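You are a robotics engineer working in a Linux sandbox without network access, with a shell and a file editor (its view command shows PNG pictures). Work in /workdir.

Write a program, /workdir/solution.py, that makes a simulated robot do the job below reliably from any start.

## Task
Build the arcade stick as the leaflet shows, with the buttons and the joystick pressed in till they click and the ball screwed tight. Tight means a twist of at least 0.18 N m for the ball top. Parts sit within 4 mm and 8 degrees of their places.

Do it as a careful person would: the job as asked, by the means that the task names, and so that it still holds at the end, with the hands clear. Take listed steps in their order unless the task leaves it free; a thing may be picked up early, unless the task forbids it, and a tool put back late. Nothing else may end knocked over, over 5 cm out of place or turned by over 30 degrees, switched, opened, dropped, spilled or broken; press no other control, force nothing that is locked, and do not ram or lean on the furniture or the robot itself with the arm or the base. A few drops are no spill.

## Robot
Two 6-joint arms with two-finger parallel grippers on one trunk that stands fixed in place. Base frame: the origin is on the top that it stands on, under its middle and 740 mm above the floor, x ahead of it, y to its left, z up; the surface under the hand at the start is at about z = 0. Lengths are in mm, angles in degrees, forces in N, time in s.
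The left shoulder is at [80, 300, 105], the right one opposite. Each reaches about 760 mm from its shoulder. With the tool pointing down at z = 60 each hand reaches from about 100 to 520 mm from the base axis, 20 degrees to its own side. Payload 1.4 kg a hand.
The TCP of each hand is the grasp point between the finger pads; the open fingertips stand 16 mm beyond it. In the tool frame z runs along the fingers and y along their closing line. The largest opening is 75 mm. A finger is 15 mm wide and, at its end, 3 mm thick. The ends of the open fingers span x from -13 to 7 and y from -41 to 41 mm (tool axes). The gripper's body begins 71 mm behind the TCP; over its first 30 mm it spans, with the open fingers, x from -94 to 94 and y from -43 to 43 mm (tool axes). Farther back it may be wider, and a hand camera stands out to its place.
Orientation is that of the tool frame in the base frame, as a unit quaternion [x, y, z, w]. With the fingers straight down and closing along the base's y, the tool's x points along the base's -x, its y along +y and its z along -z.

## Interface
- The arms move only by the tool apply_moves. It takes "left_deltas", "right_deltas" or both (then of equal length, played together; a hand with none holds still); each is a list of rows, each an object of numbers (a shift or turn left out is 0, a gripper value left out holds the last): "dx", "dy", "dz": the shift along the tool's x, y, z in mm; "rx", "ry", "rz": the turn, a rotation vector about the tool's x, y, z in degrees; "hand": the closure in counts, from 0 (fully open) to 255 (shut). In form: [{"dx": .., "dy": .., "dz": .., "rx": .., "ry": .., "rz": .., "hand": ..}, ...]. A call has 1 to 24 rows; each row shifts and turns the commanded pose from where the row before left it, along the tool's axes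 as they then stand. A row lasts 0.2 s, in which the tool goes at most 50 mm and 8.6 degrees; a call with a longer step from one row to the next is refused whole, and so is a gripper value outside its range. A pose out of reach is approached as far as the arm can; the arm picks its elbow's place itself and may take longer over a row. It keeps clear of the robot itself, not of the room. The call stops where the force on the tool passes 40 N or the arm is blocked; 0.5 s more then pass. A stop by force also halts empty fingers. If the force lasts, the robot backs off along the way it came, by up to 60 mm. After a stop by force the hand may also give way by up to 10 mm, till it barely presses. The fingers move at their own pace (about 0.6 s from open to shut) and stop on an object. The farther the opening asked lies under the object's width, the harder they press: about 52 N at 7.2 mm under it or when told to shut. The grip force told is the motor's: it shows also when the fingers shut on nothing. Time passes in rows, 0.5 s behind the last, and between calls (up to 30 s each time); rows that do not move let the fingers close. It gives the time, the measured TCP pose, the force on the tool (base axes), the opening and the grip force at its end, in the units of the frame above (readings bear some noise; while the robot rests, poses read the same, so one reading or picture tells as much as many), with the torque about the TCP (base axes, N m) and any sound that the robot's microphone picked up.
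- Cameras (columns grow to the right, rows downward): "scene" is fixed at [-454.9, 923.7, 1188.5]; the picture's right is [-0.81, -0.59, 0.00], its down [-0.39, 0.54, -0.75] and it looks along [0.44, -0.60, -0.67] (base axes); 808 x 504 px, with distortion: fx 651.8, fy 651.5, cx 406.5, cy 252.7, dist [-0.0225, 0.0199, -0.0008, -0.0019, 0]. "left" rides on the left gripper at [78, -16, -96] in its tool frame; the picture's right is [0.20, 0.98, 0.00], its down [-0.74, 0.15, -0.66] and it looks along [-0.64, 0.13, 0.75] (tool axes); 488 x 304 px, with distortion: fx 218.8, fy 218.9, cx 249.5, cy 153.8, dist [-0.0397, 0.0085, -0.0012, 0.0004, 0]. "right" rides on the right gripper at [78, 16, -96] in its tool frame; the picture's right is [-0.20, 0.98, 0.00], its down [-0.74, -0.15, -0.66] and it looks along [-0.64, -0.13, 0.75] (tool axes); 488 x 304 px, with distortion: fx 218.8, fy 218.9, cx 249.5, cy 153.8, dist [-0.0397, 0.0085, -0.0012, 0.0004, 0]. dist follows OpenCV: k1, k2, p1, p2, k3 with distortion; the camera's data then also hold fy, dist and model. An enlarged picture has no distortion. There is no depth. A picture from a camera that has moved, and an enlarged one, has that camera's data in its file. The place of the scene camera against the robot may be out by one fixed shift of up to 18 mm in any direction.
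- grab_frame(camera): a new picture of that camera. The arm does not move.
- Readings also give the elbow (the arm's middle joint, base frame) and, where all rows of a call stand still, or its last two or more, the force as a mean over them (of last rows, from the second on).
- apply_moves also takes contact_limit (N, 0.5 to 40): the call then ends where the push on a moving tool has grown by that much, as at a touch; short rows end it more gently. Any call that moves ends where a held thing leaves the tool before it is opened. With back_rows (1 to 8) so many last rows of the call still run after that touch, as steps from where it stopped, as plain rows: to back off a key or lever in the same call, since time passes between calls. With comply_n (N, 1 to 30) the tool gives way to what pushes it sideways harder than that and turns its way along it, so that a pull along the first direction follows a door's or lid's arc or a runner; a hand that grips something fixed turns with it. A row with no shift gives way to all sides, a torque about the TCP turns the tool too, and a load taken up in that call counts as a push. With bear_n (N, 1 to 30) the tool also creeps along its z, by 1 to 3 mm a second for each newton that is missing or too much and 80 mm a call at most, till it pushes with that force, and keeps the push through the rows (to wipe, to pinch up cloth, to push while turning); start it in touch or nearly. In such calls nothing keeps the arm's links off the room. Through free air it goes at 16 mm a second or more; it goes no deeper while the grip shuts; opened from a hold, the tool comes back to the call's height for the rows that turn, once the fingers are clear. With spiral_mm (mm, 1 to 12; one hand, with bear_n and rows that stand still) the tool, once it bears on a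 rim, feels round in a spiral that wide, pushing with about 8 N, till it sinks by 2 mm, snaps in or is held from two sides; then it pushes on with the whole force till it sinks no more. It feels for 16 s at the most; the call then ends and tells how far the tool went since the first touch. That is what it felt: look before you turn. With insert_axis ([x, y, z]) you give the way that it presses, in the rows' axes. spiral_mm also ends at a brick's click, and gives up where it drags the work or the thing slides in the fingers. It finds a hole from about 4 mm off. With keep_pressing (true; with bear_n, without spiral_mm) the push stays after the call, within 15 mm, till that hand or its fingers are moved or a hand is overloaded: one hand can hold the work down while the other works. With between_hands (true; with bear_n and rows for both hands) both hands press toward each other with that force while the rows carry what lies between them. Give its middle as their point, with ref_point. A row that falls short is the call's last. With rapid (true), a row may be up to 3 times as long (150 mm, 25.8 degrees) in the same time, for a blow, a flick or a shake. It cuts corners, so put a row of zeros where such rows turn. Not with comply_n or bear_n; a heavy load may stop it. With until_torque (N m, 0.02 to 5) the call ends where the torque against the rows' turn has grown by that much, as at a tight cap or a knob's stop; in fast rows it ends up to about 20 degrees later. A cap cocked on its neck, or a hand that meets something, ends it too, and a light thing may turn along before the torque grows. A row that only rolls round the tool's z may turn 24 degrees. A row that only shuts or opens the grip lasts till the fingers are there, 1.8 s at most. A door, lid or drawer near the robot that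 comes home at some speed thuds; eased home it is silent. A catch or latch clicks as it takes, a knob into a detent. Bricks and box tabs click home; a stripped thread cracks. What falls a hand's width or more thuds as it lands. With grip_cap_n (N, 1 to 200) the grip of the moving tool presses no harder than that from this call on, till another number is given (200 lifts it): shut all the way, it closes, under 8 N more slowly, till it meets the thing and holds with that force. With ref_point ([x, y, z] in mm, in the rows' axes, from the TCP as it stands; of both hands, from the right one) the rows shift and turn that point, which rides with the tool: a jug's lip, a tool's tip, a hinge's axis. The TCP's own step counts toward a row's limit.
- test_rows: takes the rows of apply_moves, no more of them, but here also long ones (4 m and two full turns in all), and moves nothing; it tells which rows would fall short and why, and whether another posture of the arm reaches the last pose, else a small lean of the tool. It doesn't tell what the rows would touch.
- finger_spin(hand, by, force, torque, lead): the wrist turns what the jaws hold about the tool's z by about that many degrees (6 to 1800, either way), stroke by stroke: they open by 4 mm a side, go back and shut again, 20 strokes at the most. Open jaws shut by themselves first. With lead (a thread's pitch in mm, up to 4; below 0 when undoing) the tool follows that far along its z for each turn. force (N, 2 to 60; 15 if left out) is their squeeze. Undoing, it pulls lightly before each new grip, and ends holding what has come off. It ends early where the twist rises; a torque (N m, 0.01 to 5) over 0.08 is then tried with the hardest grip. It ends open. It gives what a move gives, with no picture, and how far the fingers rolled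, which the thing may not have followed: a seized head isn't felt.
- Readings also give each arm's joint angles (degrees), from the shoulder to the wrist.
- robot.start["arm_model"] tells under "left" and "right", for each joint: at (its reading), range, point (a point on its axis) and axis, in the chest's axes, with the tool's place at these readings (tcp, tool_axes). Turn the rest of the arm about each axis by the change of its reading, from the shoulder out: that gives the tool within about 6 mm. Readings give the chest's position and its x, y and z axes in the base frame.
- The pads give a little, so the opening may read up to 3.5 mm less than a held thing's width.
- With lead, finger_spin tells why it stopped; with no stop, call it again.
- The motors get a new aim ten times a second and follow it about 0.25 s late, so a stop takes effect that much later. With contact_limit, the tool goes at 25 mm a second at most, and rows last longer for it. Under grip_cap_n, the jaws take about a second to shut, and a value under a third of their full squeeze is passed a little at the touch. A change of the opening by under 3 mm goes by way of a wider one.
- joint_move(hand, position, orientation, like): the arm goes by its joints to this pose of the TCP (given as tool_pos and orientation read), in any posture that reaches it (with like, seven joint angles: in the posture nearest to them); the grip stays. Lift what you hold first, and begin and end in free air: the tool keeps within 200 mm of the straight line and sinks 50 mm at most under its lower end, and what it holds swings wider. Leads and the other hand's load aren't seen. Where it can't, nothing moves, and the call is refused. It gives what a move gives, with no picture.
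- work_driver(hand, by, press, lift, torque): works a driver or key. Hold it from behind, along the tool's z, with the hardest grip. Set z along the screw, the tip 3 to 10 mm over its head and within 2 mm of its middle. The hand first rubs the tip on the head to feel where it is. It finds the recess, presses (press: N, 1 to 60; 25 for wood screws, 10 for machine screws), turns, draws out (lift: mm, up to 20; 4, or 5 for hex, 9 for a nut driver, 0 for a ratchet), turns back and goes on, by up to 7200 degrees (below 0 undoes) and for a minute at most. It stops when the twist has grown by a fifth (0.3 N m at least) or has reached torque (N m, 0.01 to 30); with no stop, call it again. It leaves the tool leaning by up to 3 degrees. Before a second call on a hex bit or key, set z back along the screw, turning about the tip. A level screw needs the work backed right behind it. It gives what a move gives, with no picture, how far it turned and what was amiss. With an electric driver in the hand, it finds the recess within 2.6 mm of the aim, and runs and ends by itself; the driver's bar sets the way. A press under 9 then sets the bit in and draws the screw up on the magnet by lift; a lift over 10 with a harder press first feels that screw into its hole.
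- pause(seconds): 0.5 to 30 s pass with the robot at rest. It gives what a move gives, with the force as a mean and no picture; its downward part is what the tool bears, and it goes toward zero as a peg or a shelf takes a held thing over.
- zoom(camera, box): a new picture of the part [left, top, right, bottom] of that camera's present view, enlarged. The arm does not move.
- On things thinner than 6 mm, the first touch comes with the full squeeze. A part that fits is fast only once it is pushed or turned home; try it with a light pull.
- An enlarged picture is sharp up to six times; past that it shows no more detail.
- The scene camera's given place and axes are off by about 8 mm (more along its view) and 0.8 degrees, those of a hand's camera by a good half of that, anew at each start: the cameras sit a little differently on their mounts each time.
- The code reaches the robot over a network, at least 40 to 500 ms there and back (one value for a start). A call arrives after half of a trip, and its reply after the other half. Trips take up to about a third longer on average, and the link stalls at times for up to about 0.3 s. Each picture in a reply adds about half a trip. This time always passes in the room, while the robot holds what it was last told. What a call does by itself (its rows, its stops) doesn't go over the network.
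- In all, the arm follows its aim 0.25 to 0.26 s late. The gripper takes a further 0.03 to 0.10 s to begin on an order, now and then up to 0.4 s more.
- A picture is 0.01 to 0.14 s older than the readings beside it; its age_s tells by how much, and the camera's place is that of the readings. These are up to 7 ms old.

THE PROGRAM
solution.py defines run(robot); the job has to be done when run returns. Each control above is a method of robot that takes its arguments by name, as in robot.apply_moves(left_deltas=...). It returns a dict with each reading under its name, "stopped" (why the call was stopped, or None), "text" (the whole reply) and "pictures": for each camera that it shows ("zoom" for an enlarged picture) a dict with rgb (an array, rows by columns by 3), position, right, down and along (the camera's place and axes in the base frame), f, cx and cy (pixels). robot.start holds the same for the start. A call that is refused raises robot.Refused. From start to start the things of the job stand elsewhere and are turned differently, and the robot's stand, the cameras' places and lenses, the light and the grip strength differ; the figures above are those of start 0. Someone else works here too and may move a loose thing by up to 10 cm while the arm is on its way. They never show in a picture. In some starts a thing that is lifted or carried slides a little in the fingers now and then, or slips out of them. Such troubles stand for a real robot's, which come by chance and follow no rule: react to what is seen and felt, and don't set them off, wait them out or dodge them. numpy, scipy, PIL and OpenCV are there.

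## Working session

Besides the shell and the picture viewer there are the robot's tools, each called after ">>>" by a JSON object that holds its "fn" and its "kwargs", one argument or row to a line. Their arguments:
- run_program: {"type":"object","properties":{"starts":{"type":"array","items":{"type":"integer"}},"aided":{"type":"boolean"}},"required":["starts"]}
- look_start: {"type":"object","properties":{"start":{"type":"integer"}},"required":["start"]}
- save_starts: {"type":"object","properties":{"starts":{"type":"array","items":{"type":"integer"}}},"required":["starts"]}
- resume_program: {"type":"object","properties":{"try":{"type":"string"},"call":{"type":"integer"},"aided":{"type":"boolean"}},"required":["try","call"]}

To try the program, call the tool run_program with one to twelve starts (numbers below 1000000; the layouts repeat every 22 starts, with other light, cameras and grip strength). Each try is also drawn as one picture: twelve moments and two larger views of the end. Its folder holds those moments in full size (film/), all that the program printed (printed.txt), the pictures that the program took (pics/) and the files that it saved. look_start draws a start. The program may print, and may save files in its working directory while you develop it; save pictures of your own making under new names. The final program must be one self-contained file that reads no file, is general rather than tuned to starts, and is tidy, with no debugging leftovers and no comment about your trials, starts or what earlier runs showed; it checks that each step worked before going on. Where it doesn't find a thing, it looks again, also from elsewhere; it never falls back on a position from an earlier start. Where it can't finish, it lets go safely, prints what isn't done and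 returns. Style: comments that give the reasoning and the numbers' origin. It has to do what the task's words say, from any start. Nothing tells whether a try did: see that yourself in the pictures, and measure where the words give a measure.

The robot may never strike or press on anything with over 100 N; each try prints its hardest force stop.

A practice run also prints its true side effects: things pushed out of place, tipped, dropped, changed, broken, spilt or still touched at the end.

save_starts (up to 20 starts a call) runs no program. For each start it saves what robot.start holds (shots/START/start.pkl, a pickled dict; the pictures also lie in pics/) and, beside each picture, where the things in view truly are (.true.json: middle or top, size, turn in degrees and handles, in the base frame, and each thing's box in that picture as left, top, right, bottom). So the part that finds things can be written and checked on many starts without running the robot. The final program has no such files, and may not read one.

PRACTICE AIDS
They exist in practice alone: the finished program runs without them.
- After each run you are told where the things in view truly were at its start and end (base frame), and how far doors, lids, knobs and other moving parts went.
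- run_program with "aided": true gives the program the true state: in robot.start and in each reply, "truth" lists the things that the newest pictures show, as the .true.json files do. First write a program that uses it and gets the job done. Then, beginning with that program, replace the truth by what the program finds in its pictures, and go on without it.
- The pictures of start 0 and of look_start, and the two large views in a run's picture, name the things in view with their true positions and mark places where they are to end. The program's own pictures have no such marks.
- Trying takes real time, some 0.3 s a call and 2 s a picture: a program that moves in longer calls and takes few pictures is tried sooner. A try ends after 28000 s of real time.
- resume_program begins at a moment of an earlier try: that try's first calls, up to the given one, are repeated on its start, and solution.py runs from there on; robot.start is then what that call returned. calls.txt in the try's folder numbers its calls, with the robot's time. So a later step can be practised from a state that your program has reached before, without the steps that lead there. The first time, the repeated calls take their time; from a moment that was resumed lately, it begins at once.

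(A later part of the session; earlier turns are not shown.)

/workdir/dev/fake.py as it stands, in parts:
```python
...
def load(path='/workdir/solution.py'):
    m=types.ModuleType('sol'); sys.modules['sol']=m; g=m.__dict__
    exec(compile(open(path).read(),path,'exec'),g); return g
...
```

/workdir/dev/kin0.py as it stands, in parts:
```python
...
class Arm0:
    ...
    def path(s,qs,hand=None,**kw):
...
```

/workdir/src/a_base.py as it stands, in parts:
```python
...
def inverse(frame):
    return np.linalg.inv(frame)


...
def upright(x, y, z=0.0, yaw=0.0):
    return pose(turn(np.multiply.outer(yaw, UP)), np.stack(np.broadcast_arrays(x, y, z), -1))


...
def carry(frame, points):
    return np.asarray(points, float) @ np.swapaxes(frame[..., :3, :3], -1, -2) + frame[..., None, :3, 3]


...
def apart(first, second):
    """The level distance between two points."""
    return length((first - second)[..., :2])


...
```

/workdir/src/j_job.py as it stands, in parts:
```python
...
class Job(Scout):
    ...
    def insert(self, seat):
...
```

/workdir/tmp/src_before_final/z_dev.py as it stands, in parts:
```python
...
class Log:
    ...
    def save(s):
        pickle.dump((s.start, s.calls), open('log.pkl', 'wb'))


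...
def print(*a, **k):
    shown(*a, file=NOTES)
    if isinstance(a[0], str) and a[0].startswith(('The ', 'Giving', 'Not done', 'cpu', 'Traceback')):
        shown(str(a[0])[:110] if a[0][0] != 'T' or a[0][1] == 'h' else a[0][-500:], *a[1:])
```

>>> {"fn": "run_program", "kwargs": {
  "starts": [212,213,214,215,216,217,218,219,220,221,222,223],
  "aided": false
}}

```text
start 212: the program ran to its end; ended at 1100 s after 511 calls; force stops 0; side effects: none; picture: runs/038_start212/film.png
truly, at the start (base frame, mm): arcade stick case middle [270.0, 23.0, 26.0], turned -90.0 degrees; dust washer middle [253.0, 209.0, 15.0], turned -98.0 degrees; shaft sleeve middle [267.0, 292.0, 16.0], turned -14.0 degrees; joystick unit middle [397.0, 231.0, 37.0], turned -40.0 degrees; ball top middle [120.0, 118.0, 16.0], turned -175.0 degrees; red arcade button middle [236.0, -189.0, 15.0], turned 78.0 degrees; yellow arcade button middle [268.0, -268.0, 15.0], turned -102.0 degrees; green arcade button middle [175.0, -222.0, 15.0], turned 161.0 degrees; blue arcade button middle [333.0, -257.0, 15.0], turned 173.0 degrees; green arcade button middle [262.0, -378.0, 15.0], turned -96.0 degrees; blue arcade button middle [495.0, -255.0, 15.0], turned 32.0 degrees; red arcade button middle [405.0, -179.0, 15.0], turned 106.0 degrees; yellow arcade button middle [296.0, -193.0, 15.0], turned -43.0 degrees; small orange button middle [530.0, 289.0, 15.0], turned 67.0 degrees; small purple button middle [413.0, -88.0, 15.0], turned -109.0 degrees; boot stick middle [317.0, 369.0, 29.0], turned -90.0 degrees
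truly, at the end (base frame, mm): arcade stick case middle [270.0, 23.0, 26.0], turned -90.0 degrees; dust washer middle [261.0, 110.0, 55.0], turned 134.0 degrees; shaft sleeve middle [260.0, 111.0, 72.0], turned -68.0 degrees; joystick unit middle [260.0, 111.0, 61.0], turned -179.0 degrees; ball top middle [260.0, 111.0, 103.0], turned -124.0 degrees; red arcade button middle [266.0, 38.0, 45.0], turned 71.0 degrees; yellow arcade button middle [278.0, -4.0, 45.0], turned -19.0 degrees; green arcade button middle [279.0, -46.0, 45.0], turned -140.0 degrees; blue arcade button middle [267.0, -88.0, 45.0], turned -143.0 degrees; green arcade button middle [222.0, 38.0, 45.0], turned 1.0 degrees; blue arcade button middle [234.0, -4.0, 45.0], turned 167.0 degrees; red arcade button middle [235.0, -46.0, 45.0], turned 106.0 degrees; yellow arcade button middle [223.0, -88.0, 45.0], turned 9.0 degrees; small orange button middle [330.0, -4.0, 45.0], turned 14.0 degrees; small purple button middle [331.0, -46.0, 45.0], turned 176.0 degrees; network card middle [227.0, 416.0, 38.0], turned -90.0 degrees
The arcade stick is built.

start 213: the program ran to its end; ended at 1018 s after 596 calls; force stops 0; side effects: none; picture: runs/038_start213/film.png
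truly, at the start (base frame, mm): arcade stick case middle [330.0, -40.0, 26.0], turned -90.0 degrees; dust washer middle [352.0, 139.0, 15.0], turned -89.0 degrees; shaft sleeve middle [125.0, 80.0, 16.0], turned -174.0 degrees; joystick unit middle [256.0, 204.0, 37.0], turned -158.0 degrees; ball top middle [418.0, 225.0, 16.0], turned -125.0 degrees; red arcade button middle [191.0, -107.0, 15.0], turned 82.0 degrees; yellow arcade button middle [187.0, 103.0, 15.0], turned 171.0 degrees; green arcade button middle [187.0, -362.0, 15.0], turned -82.0 degrees; blue arcade button middle [485.0, -239.0, 15.0], turned 114.0 degrees; green arcade button middle [155.0, -211.0, 15.0], turned 2.0 degrees; blue arcade button middle [409.0, -399.0, 15.0], turned -18.0 degrees; red arcade button middle [381.0, -269.0, 15.0], turned 130.0 degrees; yellow arcade button middle [257.0, -278.0, 15.0], turned 105.0 degrees; small orange button middle [418.0, 144.0, 15.0], turned -80.0 degrees; small purple button middle [459.0, -86.0, 15.0], turned 113.0 degrees; boot stick middle [367.0, 319.0, 29.0], turned -90.0 degrees
truly, at the end (base frame, mm): arcade stick case middle [330.0, -40.0, 26.0], turned -90.0 degrees; dust washer middle [320.0, 48.0, 55.0], turned -125.0 degrees; shaft sleeve middle [320.0, 48.0, 72.0], turned -147.0 degrees; joystick unit middle [320.0, 48.0, 61.0], turned 90.0 degrees; ball top middle [320.0, 48.0, 103.0], turned -154.0 degrees; red arcade button middle [294.0, -109.0, 45.0], turned 0.0 degrees; yellow arcade button middle [282.0, -151.0, 45.0], turned -129.0 degrees; green arcade button middle [338.0, -109.0, 45.0], turned -52.0 degrees; blue arcade button middle [294.0, -67.0, 45.0], turned -96.0 degrees; green arcade button middle [282.0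, -25.0, 45.0], turned 2.0 degrees; blue arcade button middle [326.0, -151.0, 45.0], turned -11.0 degrees; red arcade button middle [326.0, -25.0, 45.0], turned -102.0 degrees; yellow arcade button middle [338.0, -67.0, 45.0], turned -149.0 degrees; small orange button middle [390.0, -67.0, 45.0], turned 33.0 degrees; small purple button middle [390.0, -109.0, 45.0], turned 144.0 degrees; sound card middle [237.0, 366.0, 38.0], turned -90.0 degrees
The arcade stick is built.

start 214: the program ran to its end; ended at 874 s after 469 calls; force stops 0; side effects: none; picture: runs/038_start214/film.png
truly, at the start (base frame, mm): arcade stick case middle [330.0, -40.0, 26.0], turned -90.0 degrees; shaft sleeve middle [459.0, 79.0, 16.0], turned 146.0 degrees; joystick unit middle [394.0, 193.0, 37.0], turned -179.0 degrees; ball top middle [170.0, 188.0, 16.0], turned -46.0 degrees; red arcade button middle [482.0, -89.0, 15.0], turned -73.0 degrees; yellow arcade button middle [389.0, -280.0, 15.0], turned -33.0 degrees; green arcade button middle [383.0, -351.0, 15.0], turned -119.0 degrees; blue arcade button middle [437.0, -225.0, 15.0], turned -90.0 degrees; green arcade button middle [202.0, -239.0, 15.0], turned 128.0 degrees; blue arcade button middle [386.0, -434.0, 15.0], turned 67.0 degrees; red arcade button middle [484.0, -24.0, 15.0], turned 92.0 degrees; yellow arcade button middle [115.0, -37.0, 15.0], turned 5.0 degrees; small orange button middle [193.0, -44.0, 15.0], turned 8.0 degrees; small purple button middle [495.0, 205.0, 15.0], turned -169.0 degrees; boot stick middle [367.0, 319.0, 29.0], turned -90.0 degrees; memory module middle [367.0, 355.0, 28.0], turned -90.0 degrees
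truly, at the end (base frame, mm): arcade stick case middle [307.0, -74.0, 26.0], turned -90.0 degrees; dust washer middle [298.0, 14.0, 55.0], turned 36.0 degrees; shaft sleeve middle [298.0, 14.0, 72.0], turned 123.0 degrees; joystick unit middle [298.0, 14.0, 61.0], turned 180.0 degrees; ball top middle [298.0, 14.0, 103.0], turned -118.0 degrees; red arcade button middle [303.0, -59.0, 45.0], turned 25.0 degrees; yellow arcade button middle [259.0, -185.0, 45.0], turned 11.0 degrees; green arcade button middle [315.0, -143.0, 45.0], turned -36.0 degrees; blue arcade button middle [271.0, -101.0, 45.0], turned -1.0 degrees; green arcade button middle [259.0, -59.0, 45.0], turned -99.0 degrees; blue arcade button middle [303.0, -185.0, 45.0], turned 67.0 degrees; red arcade button middle [271.0, -143.0, 45.0], turned -119.0 degrees; yellow arcade button middle [315.0, -101.0, 45.0], turned -18.0 degrees; small orange button middle [367.0, -101.0, 45.0], turned -123.0 degrees; small purple button middle [367.0, -143.0, 45.0], turned 50.0 degrees; sound card middle [237.0, 366.0, 38.0], turned -90.0 degrees
The orange button: the case has been moved.
The arcade stick is built.

start 215: the program ran to its end; ended at 869 s after 460 calls; force stops 0; side effects: none; picture: runs/038_start215/film.png
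truly, at the start (base frame, mm): arcade stick case middle [326.0, -242.0, 26.0], turned -90.0 degrees; dust washer middle [322.0, -26.0, 15.0], turned -90.0 degrees; shaft sleeve middle [467.0, -309.0, 16.0], turned 120.0 degrees; joystick unit middle [162.0, -14.0, 37.0], turned -26.0 degrees; ball top middle [238.0, 58.0, 16.0], turned -16.0 degrees; red arcade button middle [457.0, -507.0, 15.0], turned -36.0 degrees; yellow arcade button middle [298.0, -427.0, 15.0], turned 70.0 degrees; green arcade button middle [460.0, -161.0, 15.0], turned 65.0 degrees; blue arcade button middle [303.0, -489.0, 15.0], turned -23.0 degrees; green arcade button middle [154.0, -448.0, 15.0], turned -103.0 degrees; blue arcade button middle [373.0, -431.0, 15.0], turned 35.0 degrees; red arcade button middle [265.0, -587.0, 15.0], turned -92.0 degrees; yellow arcade button middle [138.0, -515.0, 15.0], turned -49.0 degrees; small orange button middle [394.0, -34.0, 15.0], turned -123.0 degrees; small purple button middle [144.0, -161.0, 15.0], turned -93.0 degrees; memory module middle [367.0, 195.0, 28.0], turned -90.0 degrees
truly, at the end (base frame, mm): arcade stick case middle [326.0, -242.0, 26.0], turned -90.0 degrees; dust washer middle [316.0, -154.0, 55.0], turned 144.0 degrees; shaft sleeve middle [316.0, -154.0, 72.0], turned 85.0 degrees; joystick unit middle [316.0, -154.0, 61.0], turned -90.0 degrees; ball top middle [316.0, -154.0, 103.0], turned -83.0 degrees; red arcade button middle [322.0, -227.0, 45.0], turned -110.0 degrees; yellow arcade button middle [334.0, -269.0, 45.0], turned 124.0 degrees; green arcade button middle [278.0, -227.0, 45.0], turned 148.0 degrees; blue arcade button middle [323.0, -353.0, 45.0], turned 31.0 degrees; green arcade button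 middle [334.0, -311.0, 45.0], turned -49.0 degrees; blue arcade button middle [290.0, -269.0, 45.0], turned 82.0 degrees; red arcade button middle [290.0, -311.0, 45.0], turned -68.0 degrees; yellow arcade button middle [279.0, -353.0, 45.0], turned -16.0 degrees; small orange button middle [386.0, -268.0, 45.0], turned 141.0 degrees; small purple button middle [386.0, -310.0, 45.0], turned -167.0 degrees; mainboard test rig middle [330.0, 370.0, 26.0], turned -90.0 degrees
The arcade stick is built.

start 216: the program ran to its end; ended at 1085 s after 534 calls; force stops 0; side effects: none; picture: runs/038_start216/film.png
truly, at the start (base frame, mm): arcade stick case middle [330.0, -440.0, 26.0], turned -90.0 degrees; dust washer middle [428.0, -225.0, 15.0], turned -92.0 degrees; shaft sleeve middle [499.0, -214.0, 16.0], turned -120.0 degrees; joystick unit middle [144.0, -137.0, 37.0], turned -8.0 degrees; ball top middle [167.0, -378.0, 16.0], turned -160.0 degrees; red arcade button middle [114.0, -556.0, 15.0], turned 162.0 degrees; yellow arcade button middle [190.0, -436.0, 15.0], turned -175.0 degrees; green arcade button middle [194.0, -791.0, 15.0], turned 138.0 degrees; blue arcade button middle [500.0, -724.0, 15.0], turned 96.0 degrees; green arcade button middle [479.0, -613.0, 15.0], turned -71.0 degrees; blue arcade button middle [102.0, -641.0, 15.0], turned 138.0 degrees; red arcade button middle [253.0, -627.0, 15.0], turned 24.0 degrees; yellow arcade button middle [343.0, -633.0, 15.0], turned 1.0 degrees; small orange button middle [457.0, -317.0, 15.0], turned 160.0 degrees; small purple button middle [461.0, -493.0, 15.0], turned -126.0 degrees; processor cooler middle [355.0, 335.0, 21.0], turned -90.0 degrees
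truly, at the end (base frame, mm): arcade stick case middle [330.0, -440.0, 26.0], turned -90.0 degrees; dust washer middle [320.0, -352.0, 55.0], turned 170.0 degrees; shaft sleeve middle [320.0, -352.0, 72.0], turned -14.0 degrees; joystick unit middle [320.0, -352.0, 61.0], turned -90.0 degrees; ball top middle [320.0, -352.0, 103.0], turned -136.0 degrees; red arcade button middle [326.0, -425.0, 45.0], turned -139.0 degrees; yellow arcade button middle [282.0, -551.0, 45.0], turned -107.0 degrees; green arcade button middle [338.0, -509.0, 45.0], turned 146.0 degrees; blue arcade button middle [294.0, -467.0, 45.0], turned 125.0 degrees; green arcade button middle [282.0, -425.0, 45.0], turned -123.0 degrees; blue arcade button middle [326.0, -551.0, 45.0], turned -124.0 degrees; red arcade button middle [294.0, -509.0, 45.0], turned 77.0 degrees; yellow arcade button middle [338.0, -467.0, 45.0], turned 114.0 degrees; small orange button middle [390.0, -467.0, 45.0], turned 138.0 degrees; small purple button middle [390.0, -509.0, 45.0], turned 174.0 degrees; processor cooler middle [355.0, 335.0, 21.0], turned -90.0 degrees
The arcade stick is built.

start 217: the program ran to its end; ended at 941 s after 532 calls; force stops 0; side effects: none; picture: runs/038_start217/film.png
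truly, at the start (base frame, mm): arcade stick case middle [331.0, -52.0, 26.0], turned -89.0 degrees; shaft sleeve middle [169.0, -37.0, 16.0], turned 162.0 degrees; joystick unit middle [104.0, 72.0, 37.0], turned -56.0 degrees; red arcade button middle [214.0, -322.0, 15.0], turned -15.0 degrees; yellow arcade button middle [111.0, -165.0, 15.0], turned -83.0 degrees; green arcade button middle [375.0, -311.0, 15.0], turned -117.0 degrees; blue arcade button middle [469.0, -28.0, 15.0], turned 61.0 degrees; green arcade button middle [302.0, -279.0, 15.0], turned 111.0 degrees; blue arcade button middle [466.0, -252.0, 15.0], turned 21.0 degrees; red arcade button middle [470.0, -157.0, 15.0], turned 43.0 degrees; yellow arcade button middle [111.0, -38.0, 15.0], turned 148.0 degrees; small orange button middle [203.0, -83.0, 15.0], turned 174.0 degrees; small purple button middle [576.0, 242.0, 15.0], turned 24.0 degrees; boot stick middle [367.0, 319.0, 29.0], turned -90.0 degrees; memory module middle [367.0, 355.0, 28.0], turned -90.0 degrees; memory module middle [367.0, 395.0, 28.0], turned -90.0 degrees
truly, at the end (base frame, mm): arcade stick case middle [331.0, -52.0, 26.0], turned -89.0 degrees; dust washer middle [319.0, 36.0, 55.0], turned -139.0 degrees; shaft sleeve middle [319.0, 36.0, 72.0], turned -158.0 degrees; joystick unit middle [319.0, 36.0, 61.0], turned -88.0 degrees; ball top middle [319.0, 36.0, 103.0], turned -164.0 degrees; red arcade button middle [327.0, -37.0, 45.0], turned 145.0 degrees; yellow arcade button middle [340.0, -78.0, 45.0], turned -141.0 degrees; green arcade button middle [283.0, -38.0, 45.0], turned -107.0 degrees; blue arcade button middle [296.0, -79.0, 45.0], turned -93.0 degrees; green arcade button middle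 [341.0, -120.0, 45.0], turned 172.0 degrees; blue arcade button middle [330.0, -163.0, 45.0], turned 121.0 degrees; red arcade button middle [297.0, -121.0, 45.0], turned 149.0 degrees; yellow arcade button middle [286.0, -164.0, 45.0], turned 90.0 degrees; small orange button middle [392.0, -77.0, 45.0], turned 170.0 degrees; small purple button middle [393.0, -119.0, 45.0], turned -26.0 degrees; sound card middle [237.0, 366.0, 38.0], turned -90.0 degrees
The arcade stick is built.

start 218: the program ran to its end; ended at 1045 s after 533 calls; force stops 0; side effects: none; picture: runs/038_start218/film.png
truly, at the start (base frame, mm): arcade stick case middle [337.0, -145.0, 26.0], turned -88.0 degrees; dust washer middle [304.0, 72.0, 15.0], turned -63.0 degrees; shaft sleeve middle [359.0, 44.0, 16.0], turned -146.0 degrees; joystick unit middle [86.0, -79.0, 37.0], turned 17.0 degrees; ball top middle [391.0, 110.0, 16.0], turned 108.0 degrees; red arcade button middle [483.0, -265.0, 15.0], turned -77.0 degrees; yellow arcade button middle [235.0, -356.0, 15.0], turned -116.0 degrees; green arcade button middle [304.0, -362.0, 15.0], turned -18.0 degrees; blue arcade button middle [399.0, -336.0, 15.0], turned 88.0 degrees; green arcade button middle [198.0, -185.0, 15.0], turned 141.0 degrees; blue arcade button middle [579.0, -357.0, 15.0], turned 57.0 degrees; red arcade button middle [522.0, -385.0, 15.0], turned -179.0 degrees; yellow arcade button middle [271.0, -484.0, 15.0], turned 81.0 degrees; small orange button middle [194.0, -15.0, 15.0], turned -153.0 degrees; small purple button middle [171.0, 153.0, 15.0], turned 69.0 degrees; memory module middle [367.0, 295.0, 28.0], turned -90.0 degrees
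truly, at the end (base frame, mm): arcade stick case middle [337.0, -145.0, 26.0], turned -88.0 degrees; dust washer middle [324.0, -57.0, 55.0], turned -143.0 degrees; shaft sleeve middle [324.0, -57.0, 72.0], turned -150.0 degrees; joystick unit middle [323.0, -57.0, 61.0], turned -88.0 degrees; ball top middle [323.0, -57.0, 103.0], turned -160.0 degrees; red arcade button middle [332.0, -130.0, 45.0], turned 23.0 degrees; yellow arcade button middle [294.0, -258.0, 45.0], turned -61.0 degrees; green arcade button middle [348.0, -213.0, 45.0], turned 44.0 degrees; blue arcade button middle [338.0, -256.0, 45.0], turned 158.0 degrees; green arcade button middle [288.0, -132.0, 45.0], turned 60.0 degrees; blue arcade button middle [302.0, -173.0, 45.0], turned 81.0 degrees; red arcade button middle [304.0, -215.0, 45.0], turned -18.0 degrees; yellow arcade button middle [346.0, -171.0, 45.0], turned 122.0 degrees; small orange button middle [398.0, -169.0, 45.0], turned 148.0 degrees; small purple button middle [400.0, -211.0, 45.0], turned 80.0 degrees; sound card middle [237.0, 266.0, 38.0], turned -90.0 degrees
The arcade stick is built.

start 219: the program ran to its end; ended at 921 s after 546 calls; force stops 0; side effects: none; picture: runs/038_start219/film.png
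truly, at the start (base frame, mm): arcade stick case middle [287.0, 14.0, 26.0], turned 6.0 degrees; dust washer middle [344.0, 172.0, 15.0], turned -79.0 degrees; shaft sleeve middle [503.0, 277.0, 16.0], turned 27.0 degrees; joystick unit middle [298.0, 246.0, 37.0], turned -6.0 degrees; ball top middle [66.0, 144.0, 16.0], turned 12.0 degrees; red arcade button middle [279.0, -228.0, 15.0], turned 105.0 degrees; yellow arcade button middle [17.0, -166.0, 15.0], turned -28.0 degrees; green arcade button middle [396.0, -144.0, 15.0], turned 53.0 degrees; blue arcade button middle [375.0, -405.0, 15.0], turned -101.0 degrees; green arcade button middle [473.0, -265.0, 15.0], turned -163.0 degrees; blue arcade button middle [294.0, -417.0, 15.0], turned 163.0 degrees; red arcade button middle [193.0, -148.0, 15.0], turned 143.0 degrees; yellow arcade button middle [481.0, -17.0, 15.0], turned 88.0 degrees; small orange button middle [365.0, 250.0, 15.0], turned -152.0 degrees; small purple button middle [473.0, 179.0, 15.0], turned 120.0 degrees; boot stick middle [367.0, 319.0, 29.0], turned -90.0 degrees
truly, at the end (base frame, mm): arcade stick case middle [287.0, 14.0, 26.0], turned 6.0 degrees; dust washer middle [200.0, -5.0, 55.0], turned -6.0 degrees; shaft sleeve middle [200.0, -5.0, 72.0], turned 41.0 degrees; joystick unit middle [200.0, -5.0, 61.0], turned 6.0 degrees; ball top middle [200.0, -5.0, 103.0], turned 54.0 degrees; red arcade button middle [272.0, 9.0, 45.0], turned 73.0 degrees; yellow arcade button middle [313.0, 25.0, 45.0], turned -149.0 degrees; green arcade button middle [354.0, 29.0, 45.0], turned -114.0 degrees; blue arcade button middle [317.0, -19.0, 45.0], turned -148.0 degrees; green arcade button middle [276.0, -35.0, 45.0],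 turned -51.0 degrees; blue arcade button middle [397.0, 22.0, 45.0], turned 72.0 degrees; red arcade button middle [359.0, -15.0, 45.0], turned -77.0 degrees; yellow arcade button middle [402.0, -22.0, 45.0], turned 101.0 degrees; small orange button middle [307.0, 77.0, 45.0], turned 176.0 degrees; small purple button middle [349.0, 81.0, 45.0], turned 149.0 degrees; sound card middle [237.0, 366.0, 38.0], turned -90.0 degrees
The arcade stick is built.

start 220: the program ran to its end; ended at 1027 s after 525 calls; force stops 0; side effects: none; picture: runs/038_start220/film.png
truly, at the start (base frame, mm): arcade stick case middle [324.0, -23.0, 26.0], turned -91.0 degrees; dust washer middle [312.0, 155.0, 15.0], turned -88.0 degrees; shaft sleeve middle [74.0, 100.0, 16.0], turned -1.0 degrees; joystick unit middle [342.0, 240.0, 37.0], turned 146.0 degrees; ball top middle [476.0, 164.0, 16.0], turned -176.0 degrees; red arcade button middle [216.0, -325.0, 15.0], turned 105.0 degrees; yellow arcade button middle [325.0, -408.0, 15.0], turned -10.0 degrees; green arcade button middle [187.0, -183.0, 15.0], turned 138.0 degrees; blue arcade button middle [329.0, -251.0, 15.0], turned -27.0 degrees; green arcade button middle [383.0, -389.0, 15.0], turned 73.0 degrees; blue arcade button middle [270.0, -330.0, 15.0], turned 99.0 degrees; red arcade button middle [478.0, -247.0, 15.0], turned 75.0 degrees; yellow arcade button middle [187.0, 58.0, 15.0], turned 104.0 degrees; small purple button middle [448.0, -163.0, 15.0], turned 109.0 degrees; boot stick middle [367.0, 319.0, 29.0], turned -90.0 degrees; memory module middle [367.0, 355.0, 28.0], turned -90.0 degrees
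truly, at the end (base frame, mm): arcade stick case middle [324.0, -23.0, 26.0], turned -91.0 degrees; dust washer middle [316.0, 65.0, 55.0], turned 44.0 degrees; shaft sleeve middle [316.0, 65.0, 72.0], turned 27.0 degrees; joystick unit middle [316.0, 65.0, 61.0], turned 89.0 degrees; ball top middle [316.0, 65.0, 103.0], turned 176.0 degrees; red arcade button middle [287.0, -91.0, 45.0], turned -175.0 degrees; yellow arcade button middle [332.0, -50.0, 45.0], turned 48.0 degrees; green arcade button middle [277.0, -7.0, 45.0], turned 120.0 degrees; blue arcade button middle [288.0, -49.0, 45.0], turned 23.0 degrees; green arcade button middle [331.0, -92.0, 45.0], turned 108.0 degrees; blue arcade button middle [318.0, -134.0, 45.0], turned 142.0 degrees; red arcade button middle [321.0, -8.0, 45.0], turned 118.0 degrees; yellow arcade button middle [274.0, -133.0, 45.0], turned 4.0 degrees; small orange button middle [384.0, -51.0, 45.0], turned -91.0 degrees; small purple button middle [383.0, -93.0, 45.0], turned 116.0 degrees; sound card middle [237.0, 366.0, 38.0], turned -90.0 degrees
The arcade stick is built.

start 221: the program ran to its end; ended at 1018 s after 639 calls; force stops 0; side effects: none; picture: runs/038_start221/film.png
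truly, at the start (base frame, mm): arcade stick case middle [325.0, -27.0, 26.0], turned -89.0 degrees; dust washer middle [271.0, 185.0, 15.0], turned -100.0 degrees; shaft sleeve middle [202.0, -115.0, 16.0], turned -12.0 degrees; joystick unit middle [464.0, 199.0, 37.0], turned -131.0 degrees; ball top middle [113.0, 170.0, 16.0], turned 3.0 degrees; red arcade button middle [477.0, -5.0, 15.0], turned -49.0 degrees; yellow arcade button middle [264.0, -240.0, 15.0], turned 35.0 degrees; green arcade button middle [323.0, -270.0, 15.0], turned 97.0 degrees; blue arcade button middle [471.0, -268.0, 15.0], turned 3.0 degrees; green arcade button middle [206.0, -342.0, 15.0], turned -6.0 degrees; blue arcade button middle [413.0, -243.0, 15.0], turned 156.0 degrees; red arcade button middle [479.0, -126.0, 15.0], turned 96.0 degrees; yellow arcade button middle [426.0, -356.0, 15.0], turned -169.0 degrees; small orange button middle [145.0, -28.0, 15.0], turned 26.0 degrees; small purple button middle [488.0, 67.0, 15.0], turned -170.0 degrees; boot stick middle [367.0, 319.0, 29.0], turned -90.0 degrees
truly, at the end (base frame, mm): arcade stick case middle [326.0, -27.0, 26.0], turned -89.0 degrees; dust washer middle [315.0, 61.0, 55.0], turned -107.0 degrees; shaft sleeve middle [314.0, 61.0, 72.0], turned -129.0 degrees; joystick unit middle [314.0, 61.0, 61.0], turned -179.0 degrees; ball top middle [314.0, 61.0, 103.0], turned 58.0 degrees; red arcade button middle [291.0, -96.0, 45.0], turned 148.0 degrees; yellow arcade button middle [334.0, -53.0, 45.0], turned 147.0 degrees; green arcade button middle [335.0, -95.0, 45.0], turned 135.0 degrees; blue arcade button middle [290.0, -54.0, 45.0], turned -26.0 degrees; green arcade button middle [277.0, -12.0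, 45.0], turned -36.0 degrees; blue arcade button middle [323.0, -138.0, 45.0], turned -151.0 degrees; red arcade button middle [321.0, -12.0, 45.0], turned -61.0 degrees; yellow arcade button middle [279.0, -138.0, 45.0], turned -131.0 degrees; small orange button middle [386.0, -53.0, 45.0], turned -2.0 degrees; small purple button middle [387.0, -95.0, 45.0], turned -177.0 degrees; sound card middle [237.0, 366.0, 38.0], turned -90.0 degrees
The orange button: the fingers closed to 0.0 mm.
The arcade stick is built.

start 222: the program ran to its end; ended at 972 s after 489 calls; force stops 0; side effects: none; picture: runs/038_start222/film.png
truly, at the start (base frame, mm): arcade stick case middle [345.0, 23.0, 26.0], turned -91.0 degrees; dust washer middle [447.0, 206.0, 15.0], turned -79.0 degrees; shaft sleeve middle [217.0, 305.0, 16.0], turned 28.0 degrees; joystick unit middle [482.0, 98.0, 37.0], turned 171.0 degrees; ball top middle [121.0, 115.0, 16.0], turned -174.0 degrees; red arcade button middle [146.0, -195.0, 15.0], turned 40.0 degrees; yellow arcade button middle [210.0, -147.0, 15.0], turned -50.0 degrees; green arcade button middle [411.0, -276.0, 15.0], turned 156.0 degrees; blue arcade button middle [487.0, 22.0, 15.0], turned 164.0 degrees; green arcade button middle [377.0, -350.0, 15.0], turned 3.0 degrees; blue arcade button middle [487.0, -212.0, 15.0], turned -148.0 degrees; red arcade button middle [319.0, -286.0, 15.0], turned -112.0 degrees; yellow arcade button middle [301.0, -179.0, 15.0], turned -166.0 degrees; small purple button middle [193.0, 108.0, 15.0], turned -175.0 degrees; boot stick middle [367.0, 369.0, 29.0], turned -90.0 degrees; memory module middle [367.0, 405.0, 28.0], turned -90.0 degrees
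truly, at the end (base frame, mm): arcade stick case middle [345.0, 23.0, 26.0], turned -91.0 degrees; dust washer middle [336.0, 111.0, 55.0], turned 169.0 degrees; shaft sleeve middle [337.0, 111.0, 72.0], turned -118.0 degrees; joystick unit middle [336.0, 111.0, 61.0], turned -91.0 degrees; ball top middle [336.0, 111.0, 103.0], turned 139.0 degrees; red arcade button middle [308.0, -45.0, 45.0], turned 84.0 degrees; yellow arcade button middle [295.0, -87.0, 45.0], turned -34.0 degrees; green arcade button middle [297.0, 39.0, 45.0], turned -70.0 degrees; blue arcade button middle [309.0, -3.0, 45.0], turned 163.0 degrees; green arcade button middle [352.0, -46.0, 45.0], turned 123.0 degrees; blue arcade button middle [339.0, -88.0, 45.0], turned 173.0 degrees; red arcade button middle [341.0, 38.0, 45.0], turned 38.0 degrees; yellow arcade button middle [353.0, -4.0, 45.0], turned -17.0 degrees; small orange button middle [405.0, -5.0, 45.0], turned -106.0 degrees; small purple button middle [404.0, -47.0, 45.0], turned -32.0 degrees; sound card middle [237.0, 416.0, 38.0], turned -90.0 degrees
The arcade stick is built.

start 223: the program ran to its end; ended at 1021 s after 603 calls; force stops 0; side effects: none; picture: runs/038_start223/film.png
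truly, at the start (base frame, mm): arcade stick case middle [349.0, -82.0, 26.0], turned 178.0 degrees; dust washer middle [332.0, 93.0, 15.0], turned -95.0 degrees; shaft sleeve middle [303.0, 169.0, 16.0], turned 73.0 degrees; joystick unit middle [192.0, 202.0, 37.0], turned 4.0 degrees; ball top middle [396.0, 102.0, 16.0], turned -68.0 degrees; red arcade button middle [296.0, -278.0, 15.0], turned -160.0 degrees; yellow arcade button middle [222.0, 89.0, 15.0], turned 7.0 degrees; green arcade button middle [536.0, -329.0, 15.0], turned -18.0 degrees; blue arcade button middle [385.0, -392.0, 15.0], turned -173.0 degrees; green arcade button middle [147.0, -116.0, 15.0], turned 84.0 degrees; blue arcade button middle [376.0, -265.0, 15.0], turned -5.0 degrees; red arcade button middle [138.0, -229.0, 15.0], turned -17.0 degrees; yellow arcade button middle [211.0, -220.0, 15.0], turned -127.0 degrees; small orange button middle [402.0, 224.0, 15.0], turned -129.0 degrees; small purple button middle [295.0, 231.0, 15.0], turned 46.0 degrees; boot stick middle [367.0, 319.0, 29.0], turned -90.0 degrees
truly, at the end (base frame, mm): arcade stick case middle [349.0, -82.0, 26.0], turned 178.0 degrees; dust washer middle [437.0, -75.0, 55.0], turned -157.0 degrees; shaft sleeve middle [438.0, -75.0, 72.0], turned 39.0 degrees; joystick unit middle [437.0, -75.0, 61.0], turned 178.0 degrees; ball top middle [437.0, -75.0, 103.0], turned 5.0 degrees; red arcade button middle [364.0, -79.0, 45.0], turned 168.0 degrees; yellow arcade button middle [240.0, -30.0, 45.0], turned -10.0 degrees; green arcade button middle [366.0, -35.0, 45.0], turned 25.0 degrees; blue arcade button middle [323.0, -45.0, 45.0], turned -128.0 degrees; green arcade button middle [280.0, -88.0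, 45.0], turned 38.0 degrees; blue arcade button middle [238.0, -74.0, 45.0], turned 31.0 degrees; red arcade button middle [281.0, -44.0, 45.0], turned -49.0 degrees; yellow arcade button middle [322.0, -89.0, 45.0], turned -78.0 degrees; small orange button middle [320.0, -141.0, 45.0], turned -138.0 degrees; small purple button middle [278.0, -140.0, 45.0], turned 97.0 degrees; sound card middle [237.0, 366.0, 38.0], turned -90.0 degrees
The purple button: joint_move was refused: it found no way there; nothing moved.
The arcade stick is built.
```

```bash
cd /workdir && md5sum solution.py runs/038_start214/solution.py && ls runs/038_start214/film && python3 - <<'E'
from PIL import Image, ImageDraw
import glob
W=Image.new('RGB',(4*480,3*400))
for i,s in enumerate(range(212,224)):
    f=sorted(glob.glob(f'/workdir/runs/038_start{s}/film/*.png'))[-1]
    im=Image.open(f).convert('RGB')
    if i==0: print(im.size)
    import numpy as np, cv2
    hsv=cv2.cvtColor(np.array(im),cv2.COLOR_RGB2HSV)
    m=((hsv[...,1]>130)&(hsv[...,2]>70)).astype(np.float32)
    d=cv2.GaussianBlur(m,(0,0),im.size[0]/28); y,x=np.unravel_index(d.argmax(),d.shape)
    w=im.size[0]//5
    c=im.crop((x-w,y-w*5//6,x+w,y+w*5//6)).resize((480,400),Image.LANCZOS)
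    ImageDraw.Draw(c).text((5,5),str(s),fill=(255,255,0))
    W.paste(c,((i%4)*480,(i//4)*400))
W.save('/workdir/tmp/a.png')
E
grep -n -B6 -A8 "refused" runs/032_start179/notes.txt | cut -c1-170 | head -24
```

```text
f91667d5c18f644c59d14c9241e9d0c6  solution.py
f91667d5c18f644c59d14c9241e9d0c6  runs/038_start214/solution.py
00_0s.png
01_47s.png
02_74s.png
03_119s.png
04_152s.png
05_215s.png
06_269s.png
07_373s.png
08_463s.png
09_633s.png
10_745s.png
11_874s.png
(640, 400)
26- 200.3 [103] held 1.00 n 27 [ 0.2 -0.2  0.3 -0.1  0.3 -0. ]
27- 200.3 [103] case [ 1.7  1.4 -1.7  0.1  0.4  0.2] F [-2.1  5.3 -0.9]
28- 202.4 [105] held 1.00 n 46 [ 0.1 -0.2  0.3 -0.3  0.1 -0. ]
29- 202.4 [105] case [ 0.6  0.  -0.7  0.2 -0.  -0. ] F [ 1.  -4.8  1. ]
30- 202.4 [105] seen [-0.8 -0.4 26.6  0.4 -0.6  0.3] F [ 1.  -4.8  1. ]
31- 208.8 [111] trimmed [-0.7  0.1 25.9  0.4 -0.7  0.3] F [-0.4  0.7 -0.4]
32:The purple button: joint_move was refused: it found no way there; nothing moved.
33- 208.8 [112] SETBACK
34- 222.9 [117] held 1.00 n 27 [ 0.2 -0.2 -0.2 -0.5 -0.   0. ]
35- 222.9 [117] case [-1.9 -2.  -0.7 -0.1 -0.  -0.4] F [-2.   3.2 -1.3]
36- 225.0 [119] held 0.98 n 44 [-0.1  0.2 -0.3 -0.4  0.3 -0. ]
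37- 225.0 [119] case [-0.9 -1.  -1.  -0.1 -0.  -0.2] F [ 0.2 -0.2  1. ]
38- 225.0 [119] seen [-1.8 -0.3 28.4 -0.3  0.5 -0.4] F [ 0.2 -0.2  1. ]
39- 229.4 [123] trimmed [-0.4  0.2 25.6 -0.   0.  -0.4] F [ 2.3 -3.2  0.3]
40- 231.4 [125] sunk [ 0.2  1.8 11.9  1.5 -0.4 -0.4] F [-1.9  2.9 -0.8]
```

View /workdir/tmp/a.png

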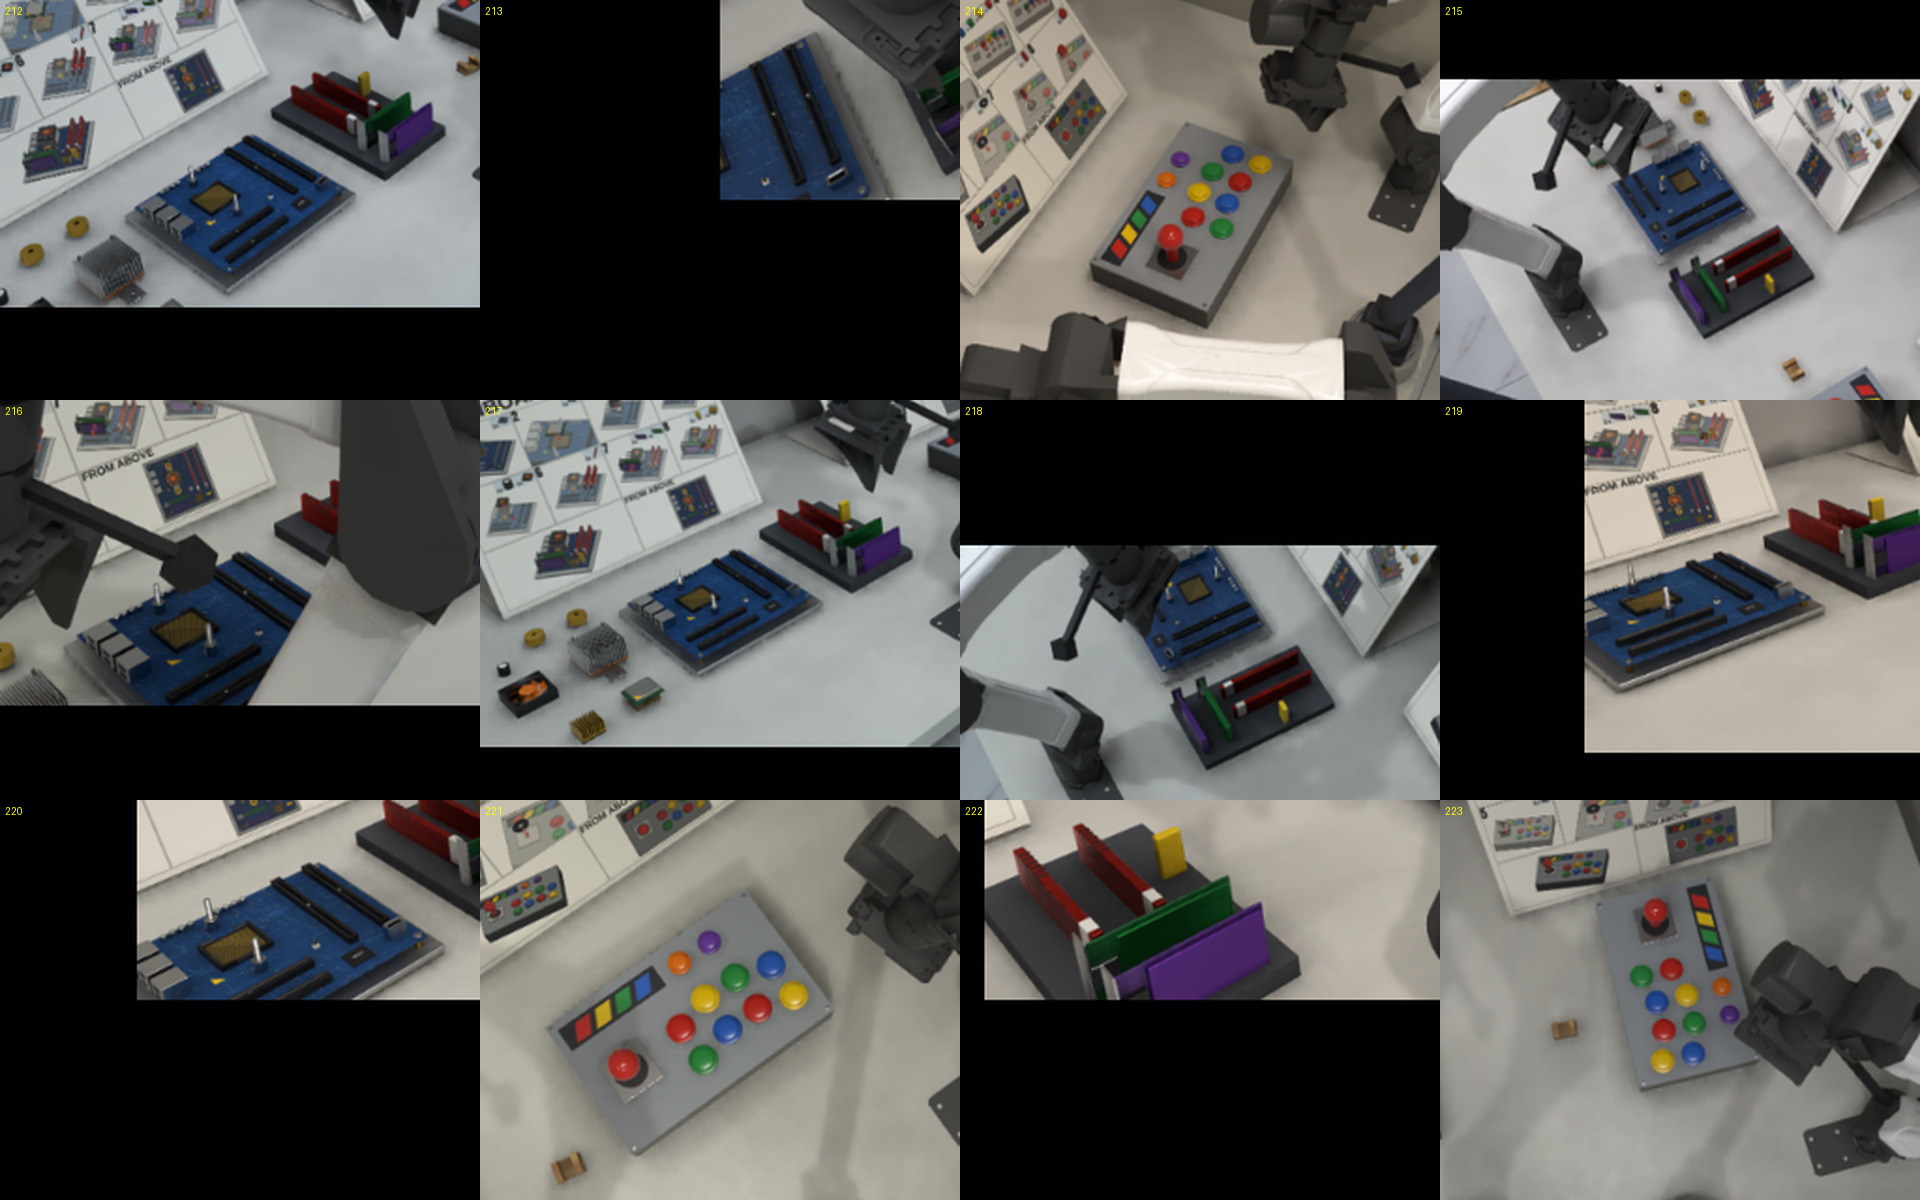

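```bash
cd /workdir && cat > tmp/chk.py <<'E'
import numpy as np, sys
sys.path.insert(0,'/workdir'); import solution as S
# case x y yaw | washer sleeve stick ball | R Y G B G B R Y O P   (true end positions of run 038)
D={212:"270 23 -90 261 110 260 111 260 111 260 111 266 38 278 -4 279 -46 267 -88 222 38 234 -4 235 -46 223 -88 330 -4 331 -46",
213:"330 -40 -90 320 48 320 48 320 48 320 48 294 -109 282 -151 338 -109 294 -67 282 -25 326 -151 326 -25 338 -67 390 -67 390 -109",
214:"307 -74 -90 298 14 298 14 298 14 298 14 303 -59 259 -185 315 -143 271 -101 259 -59 303 -185 271 -143 315 -101 367 -101 367 -143",
215:"326 -242 -90 316 -154 316 -154 316 -154 316 -154 322 -227 334 -269 278 -227 323 -353 334 -311 290 -269 290 -311 279 -353 386 -268 386 -310",
216:"330 -440 -90 320 -352 320 -352 320 -352 320 -352 326 -425 282 -551 338 -509 294 -467 282 -425 326 -551 294 -509 338 -467 390 -467 390 -509",
217:"331 -52 -89 319 36 319 36 319 36 319 36 327 -37 340 -78 283 -38 296 -79 341 -120 330 -163 297 -121 286 -164 392 -77 393 -119",
218:"337 -145 -88 324 -57 324 -57 323 -57 323 -57 332 -130 294 -258 348 -213 338 -256 288 -132 302 -173 304 -215 346 -171 398 -169 400 -211",
219:"287 14 6 200 -5 200 -5 200 -5 200 -5 272 9 313 25 354 29 317 -19 276 -35 397 22 359 -15 402 -22 307 77 349 81",
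220:"324 -23 -91 316 65 316 65 316 65 316 65 287 -91 332 -50 277 -7 288 -49 331 -92 318 -134 321 -8 274 -133 384 -51 383 -93",
221:"326 -27 -89 315 61 314 61 314 61 314 61 291 -96 334 -53 335 -95 290 -54 277 -12 323 -138 321 -12 279 -138 386 -53 387 -95",
222:"345 23 -91 336 111 337 111 336 111 336 111 308 -45 295 -87 297 39 309 -3 352 -46 339 -88 341 38 353 -4 405 -5 404 -47",
223:"349 -82 178 437 -75 438 -75 437 -75 437 -75 364 -79 240 -30 366 -35 323 -45 280 -88 238 -74 281 -44 322 -89 320 -141 278 -140"}
names=["dust washer","shaft sleeve","joystick","ball top"]+[c+" button" for c in "red yellow green blue green blue red yellow orange purple".split()]
for s,t in D.items():
    v=np.array(t.split(),float); case=S.upright(v[0],v[1],0,np.radians(v[2]))
    P=S.carry(S.inverse(case),np.c_[v[3:].reshape(-1,2),np.zeros(14)])
    print(s,'worst miss %.1f mm'%max(min(S.apart(p,np.array(seat.place)) for p,n in zip(P,names) if n==seat.kind.name) for seat in S.SEATS),end=' | ')
E
python3 tmp/chk.py; python3 - <<'E'
from PIL import Image, ImageDraw
import glob
W=Image.new('RGB',(4*400,2*250))
for r,s in enumerate((214,221)):
    for i,f in enumerate([sorted(glob.glob(f'/workdir/runs/038_start{s}/film/*.png'))[k] for k in (0,2,3,4)]):
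        c=Image.open(f).convert('RGB').resize((400,250),Image.LANCZOS); ImageDraw.Draw(c).text((5,5),f'{s} '+f.split('/')[-1],fill=(255,255,0)); W.paste(c,(i*400,r*250))
W.save('/workdir/tmp/a.png')
E
```

```text
212 worst miss 2.2 mm | 213 worst miss 1.0 mm | 214 worst miss 1.4 mm | 215 worst miss 1.4 mm | 216 worst miss 1.0 mm | 217 worst miss 1.6 mm | 218 worst miss 1.8 mm | 219 worst miss 1.0 mm | 220 worst miss 1.3 mm | 221 worst miss 1.3 mm | 222 worst miss 1.3 mm | 223 worst miss 1.3 mm | 
```

View /workdir/tmp/a.png

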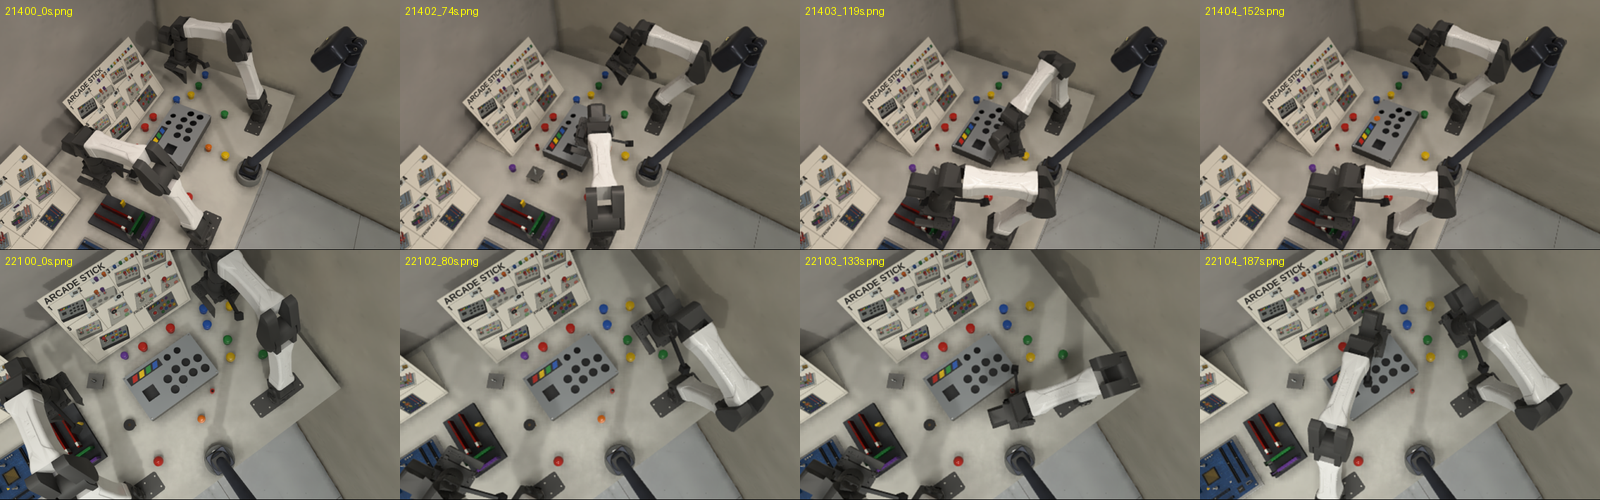

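```bash
cd /workdir && python3 - <<'E'
import json,glob,numpy as np,cv2
from PIL import Image, ImageDraw
fs=sorted(glob.glob('/workdir/runs/038_start221/pics/*.png'))
sel=[]
for f in fs:
    j=json.load(open(f[:-3]+'json')); p=np.array(j['position']); a=np.array(j['along'])
    n=int(f.split('/')[-1][:3])
    if 'scene' not in f and 35<n<85: sel.append((f,p))
sel=sel[:12]
W=Image.new('RGB',(4*360,3*225))
for i,(f,p) in enumerate(sel):
    c=Image.open(f).convert('RGB').resize((360,225)); ImageDraw.Draw(c).text((5,5),f.split('/')[-1]+' '+str(p.round()),fill=(255,255,0)); W.paste(c,((i%4)*360,(i//4)*225))
W.save('/workdir/tmp/a.png')
E
cmp solution.py tmp/final_v2.py && echo "solution.py is the file that was run"; grep -c -E "# dev|note\(|checkpoint|open\(" solution.py
```

```text
solution.py is the file that was run
0
```

View /workdir/tmp/a.png

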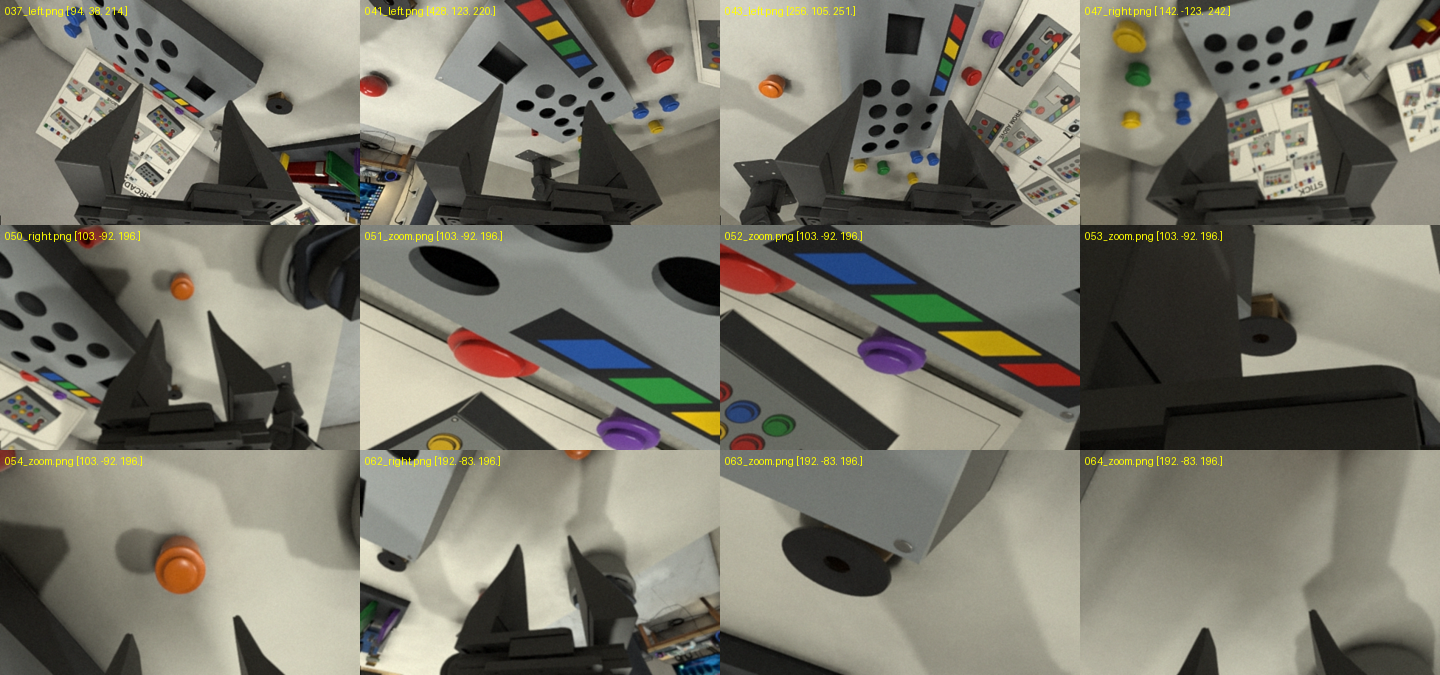

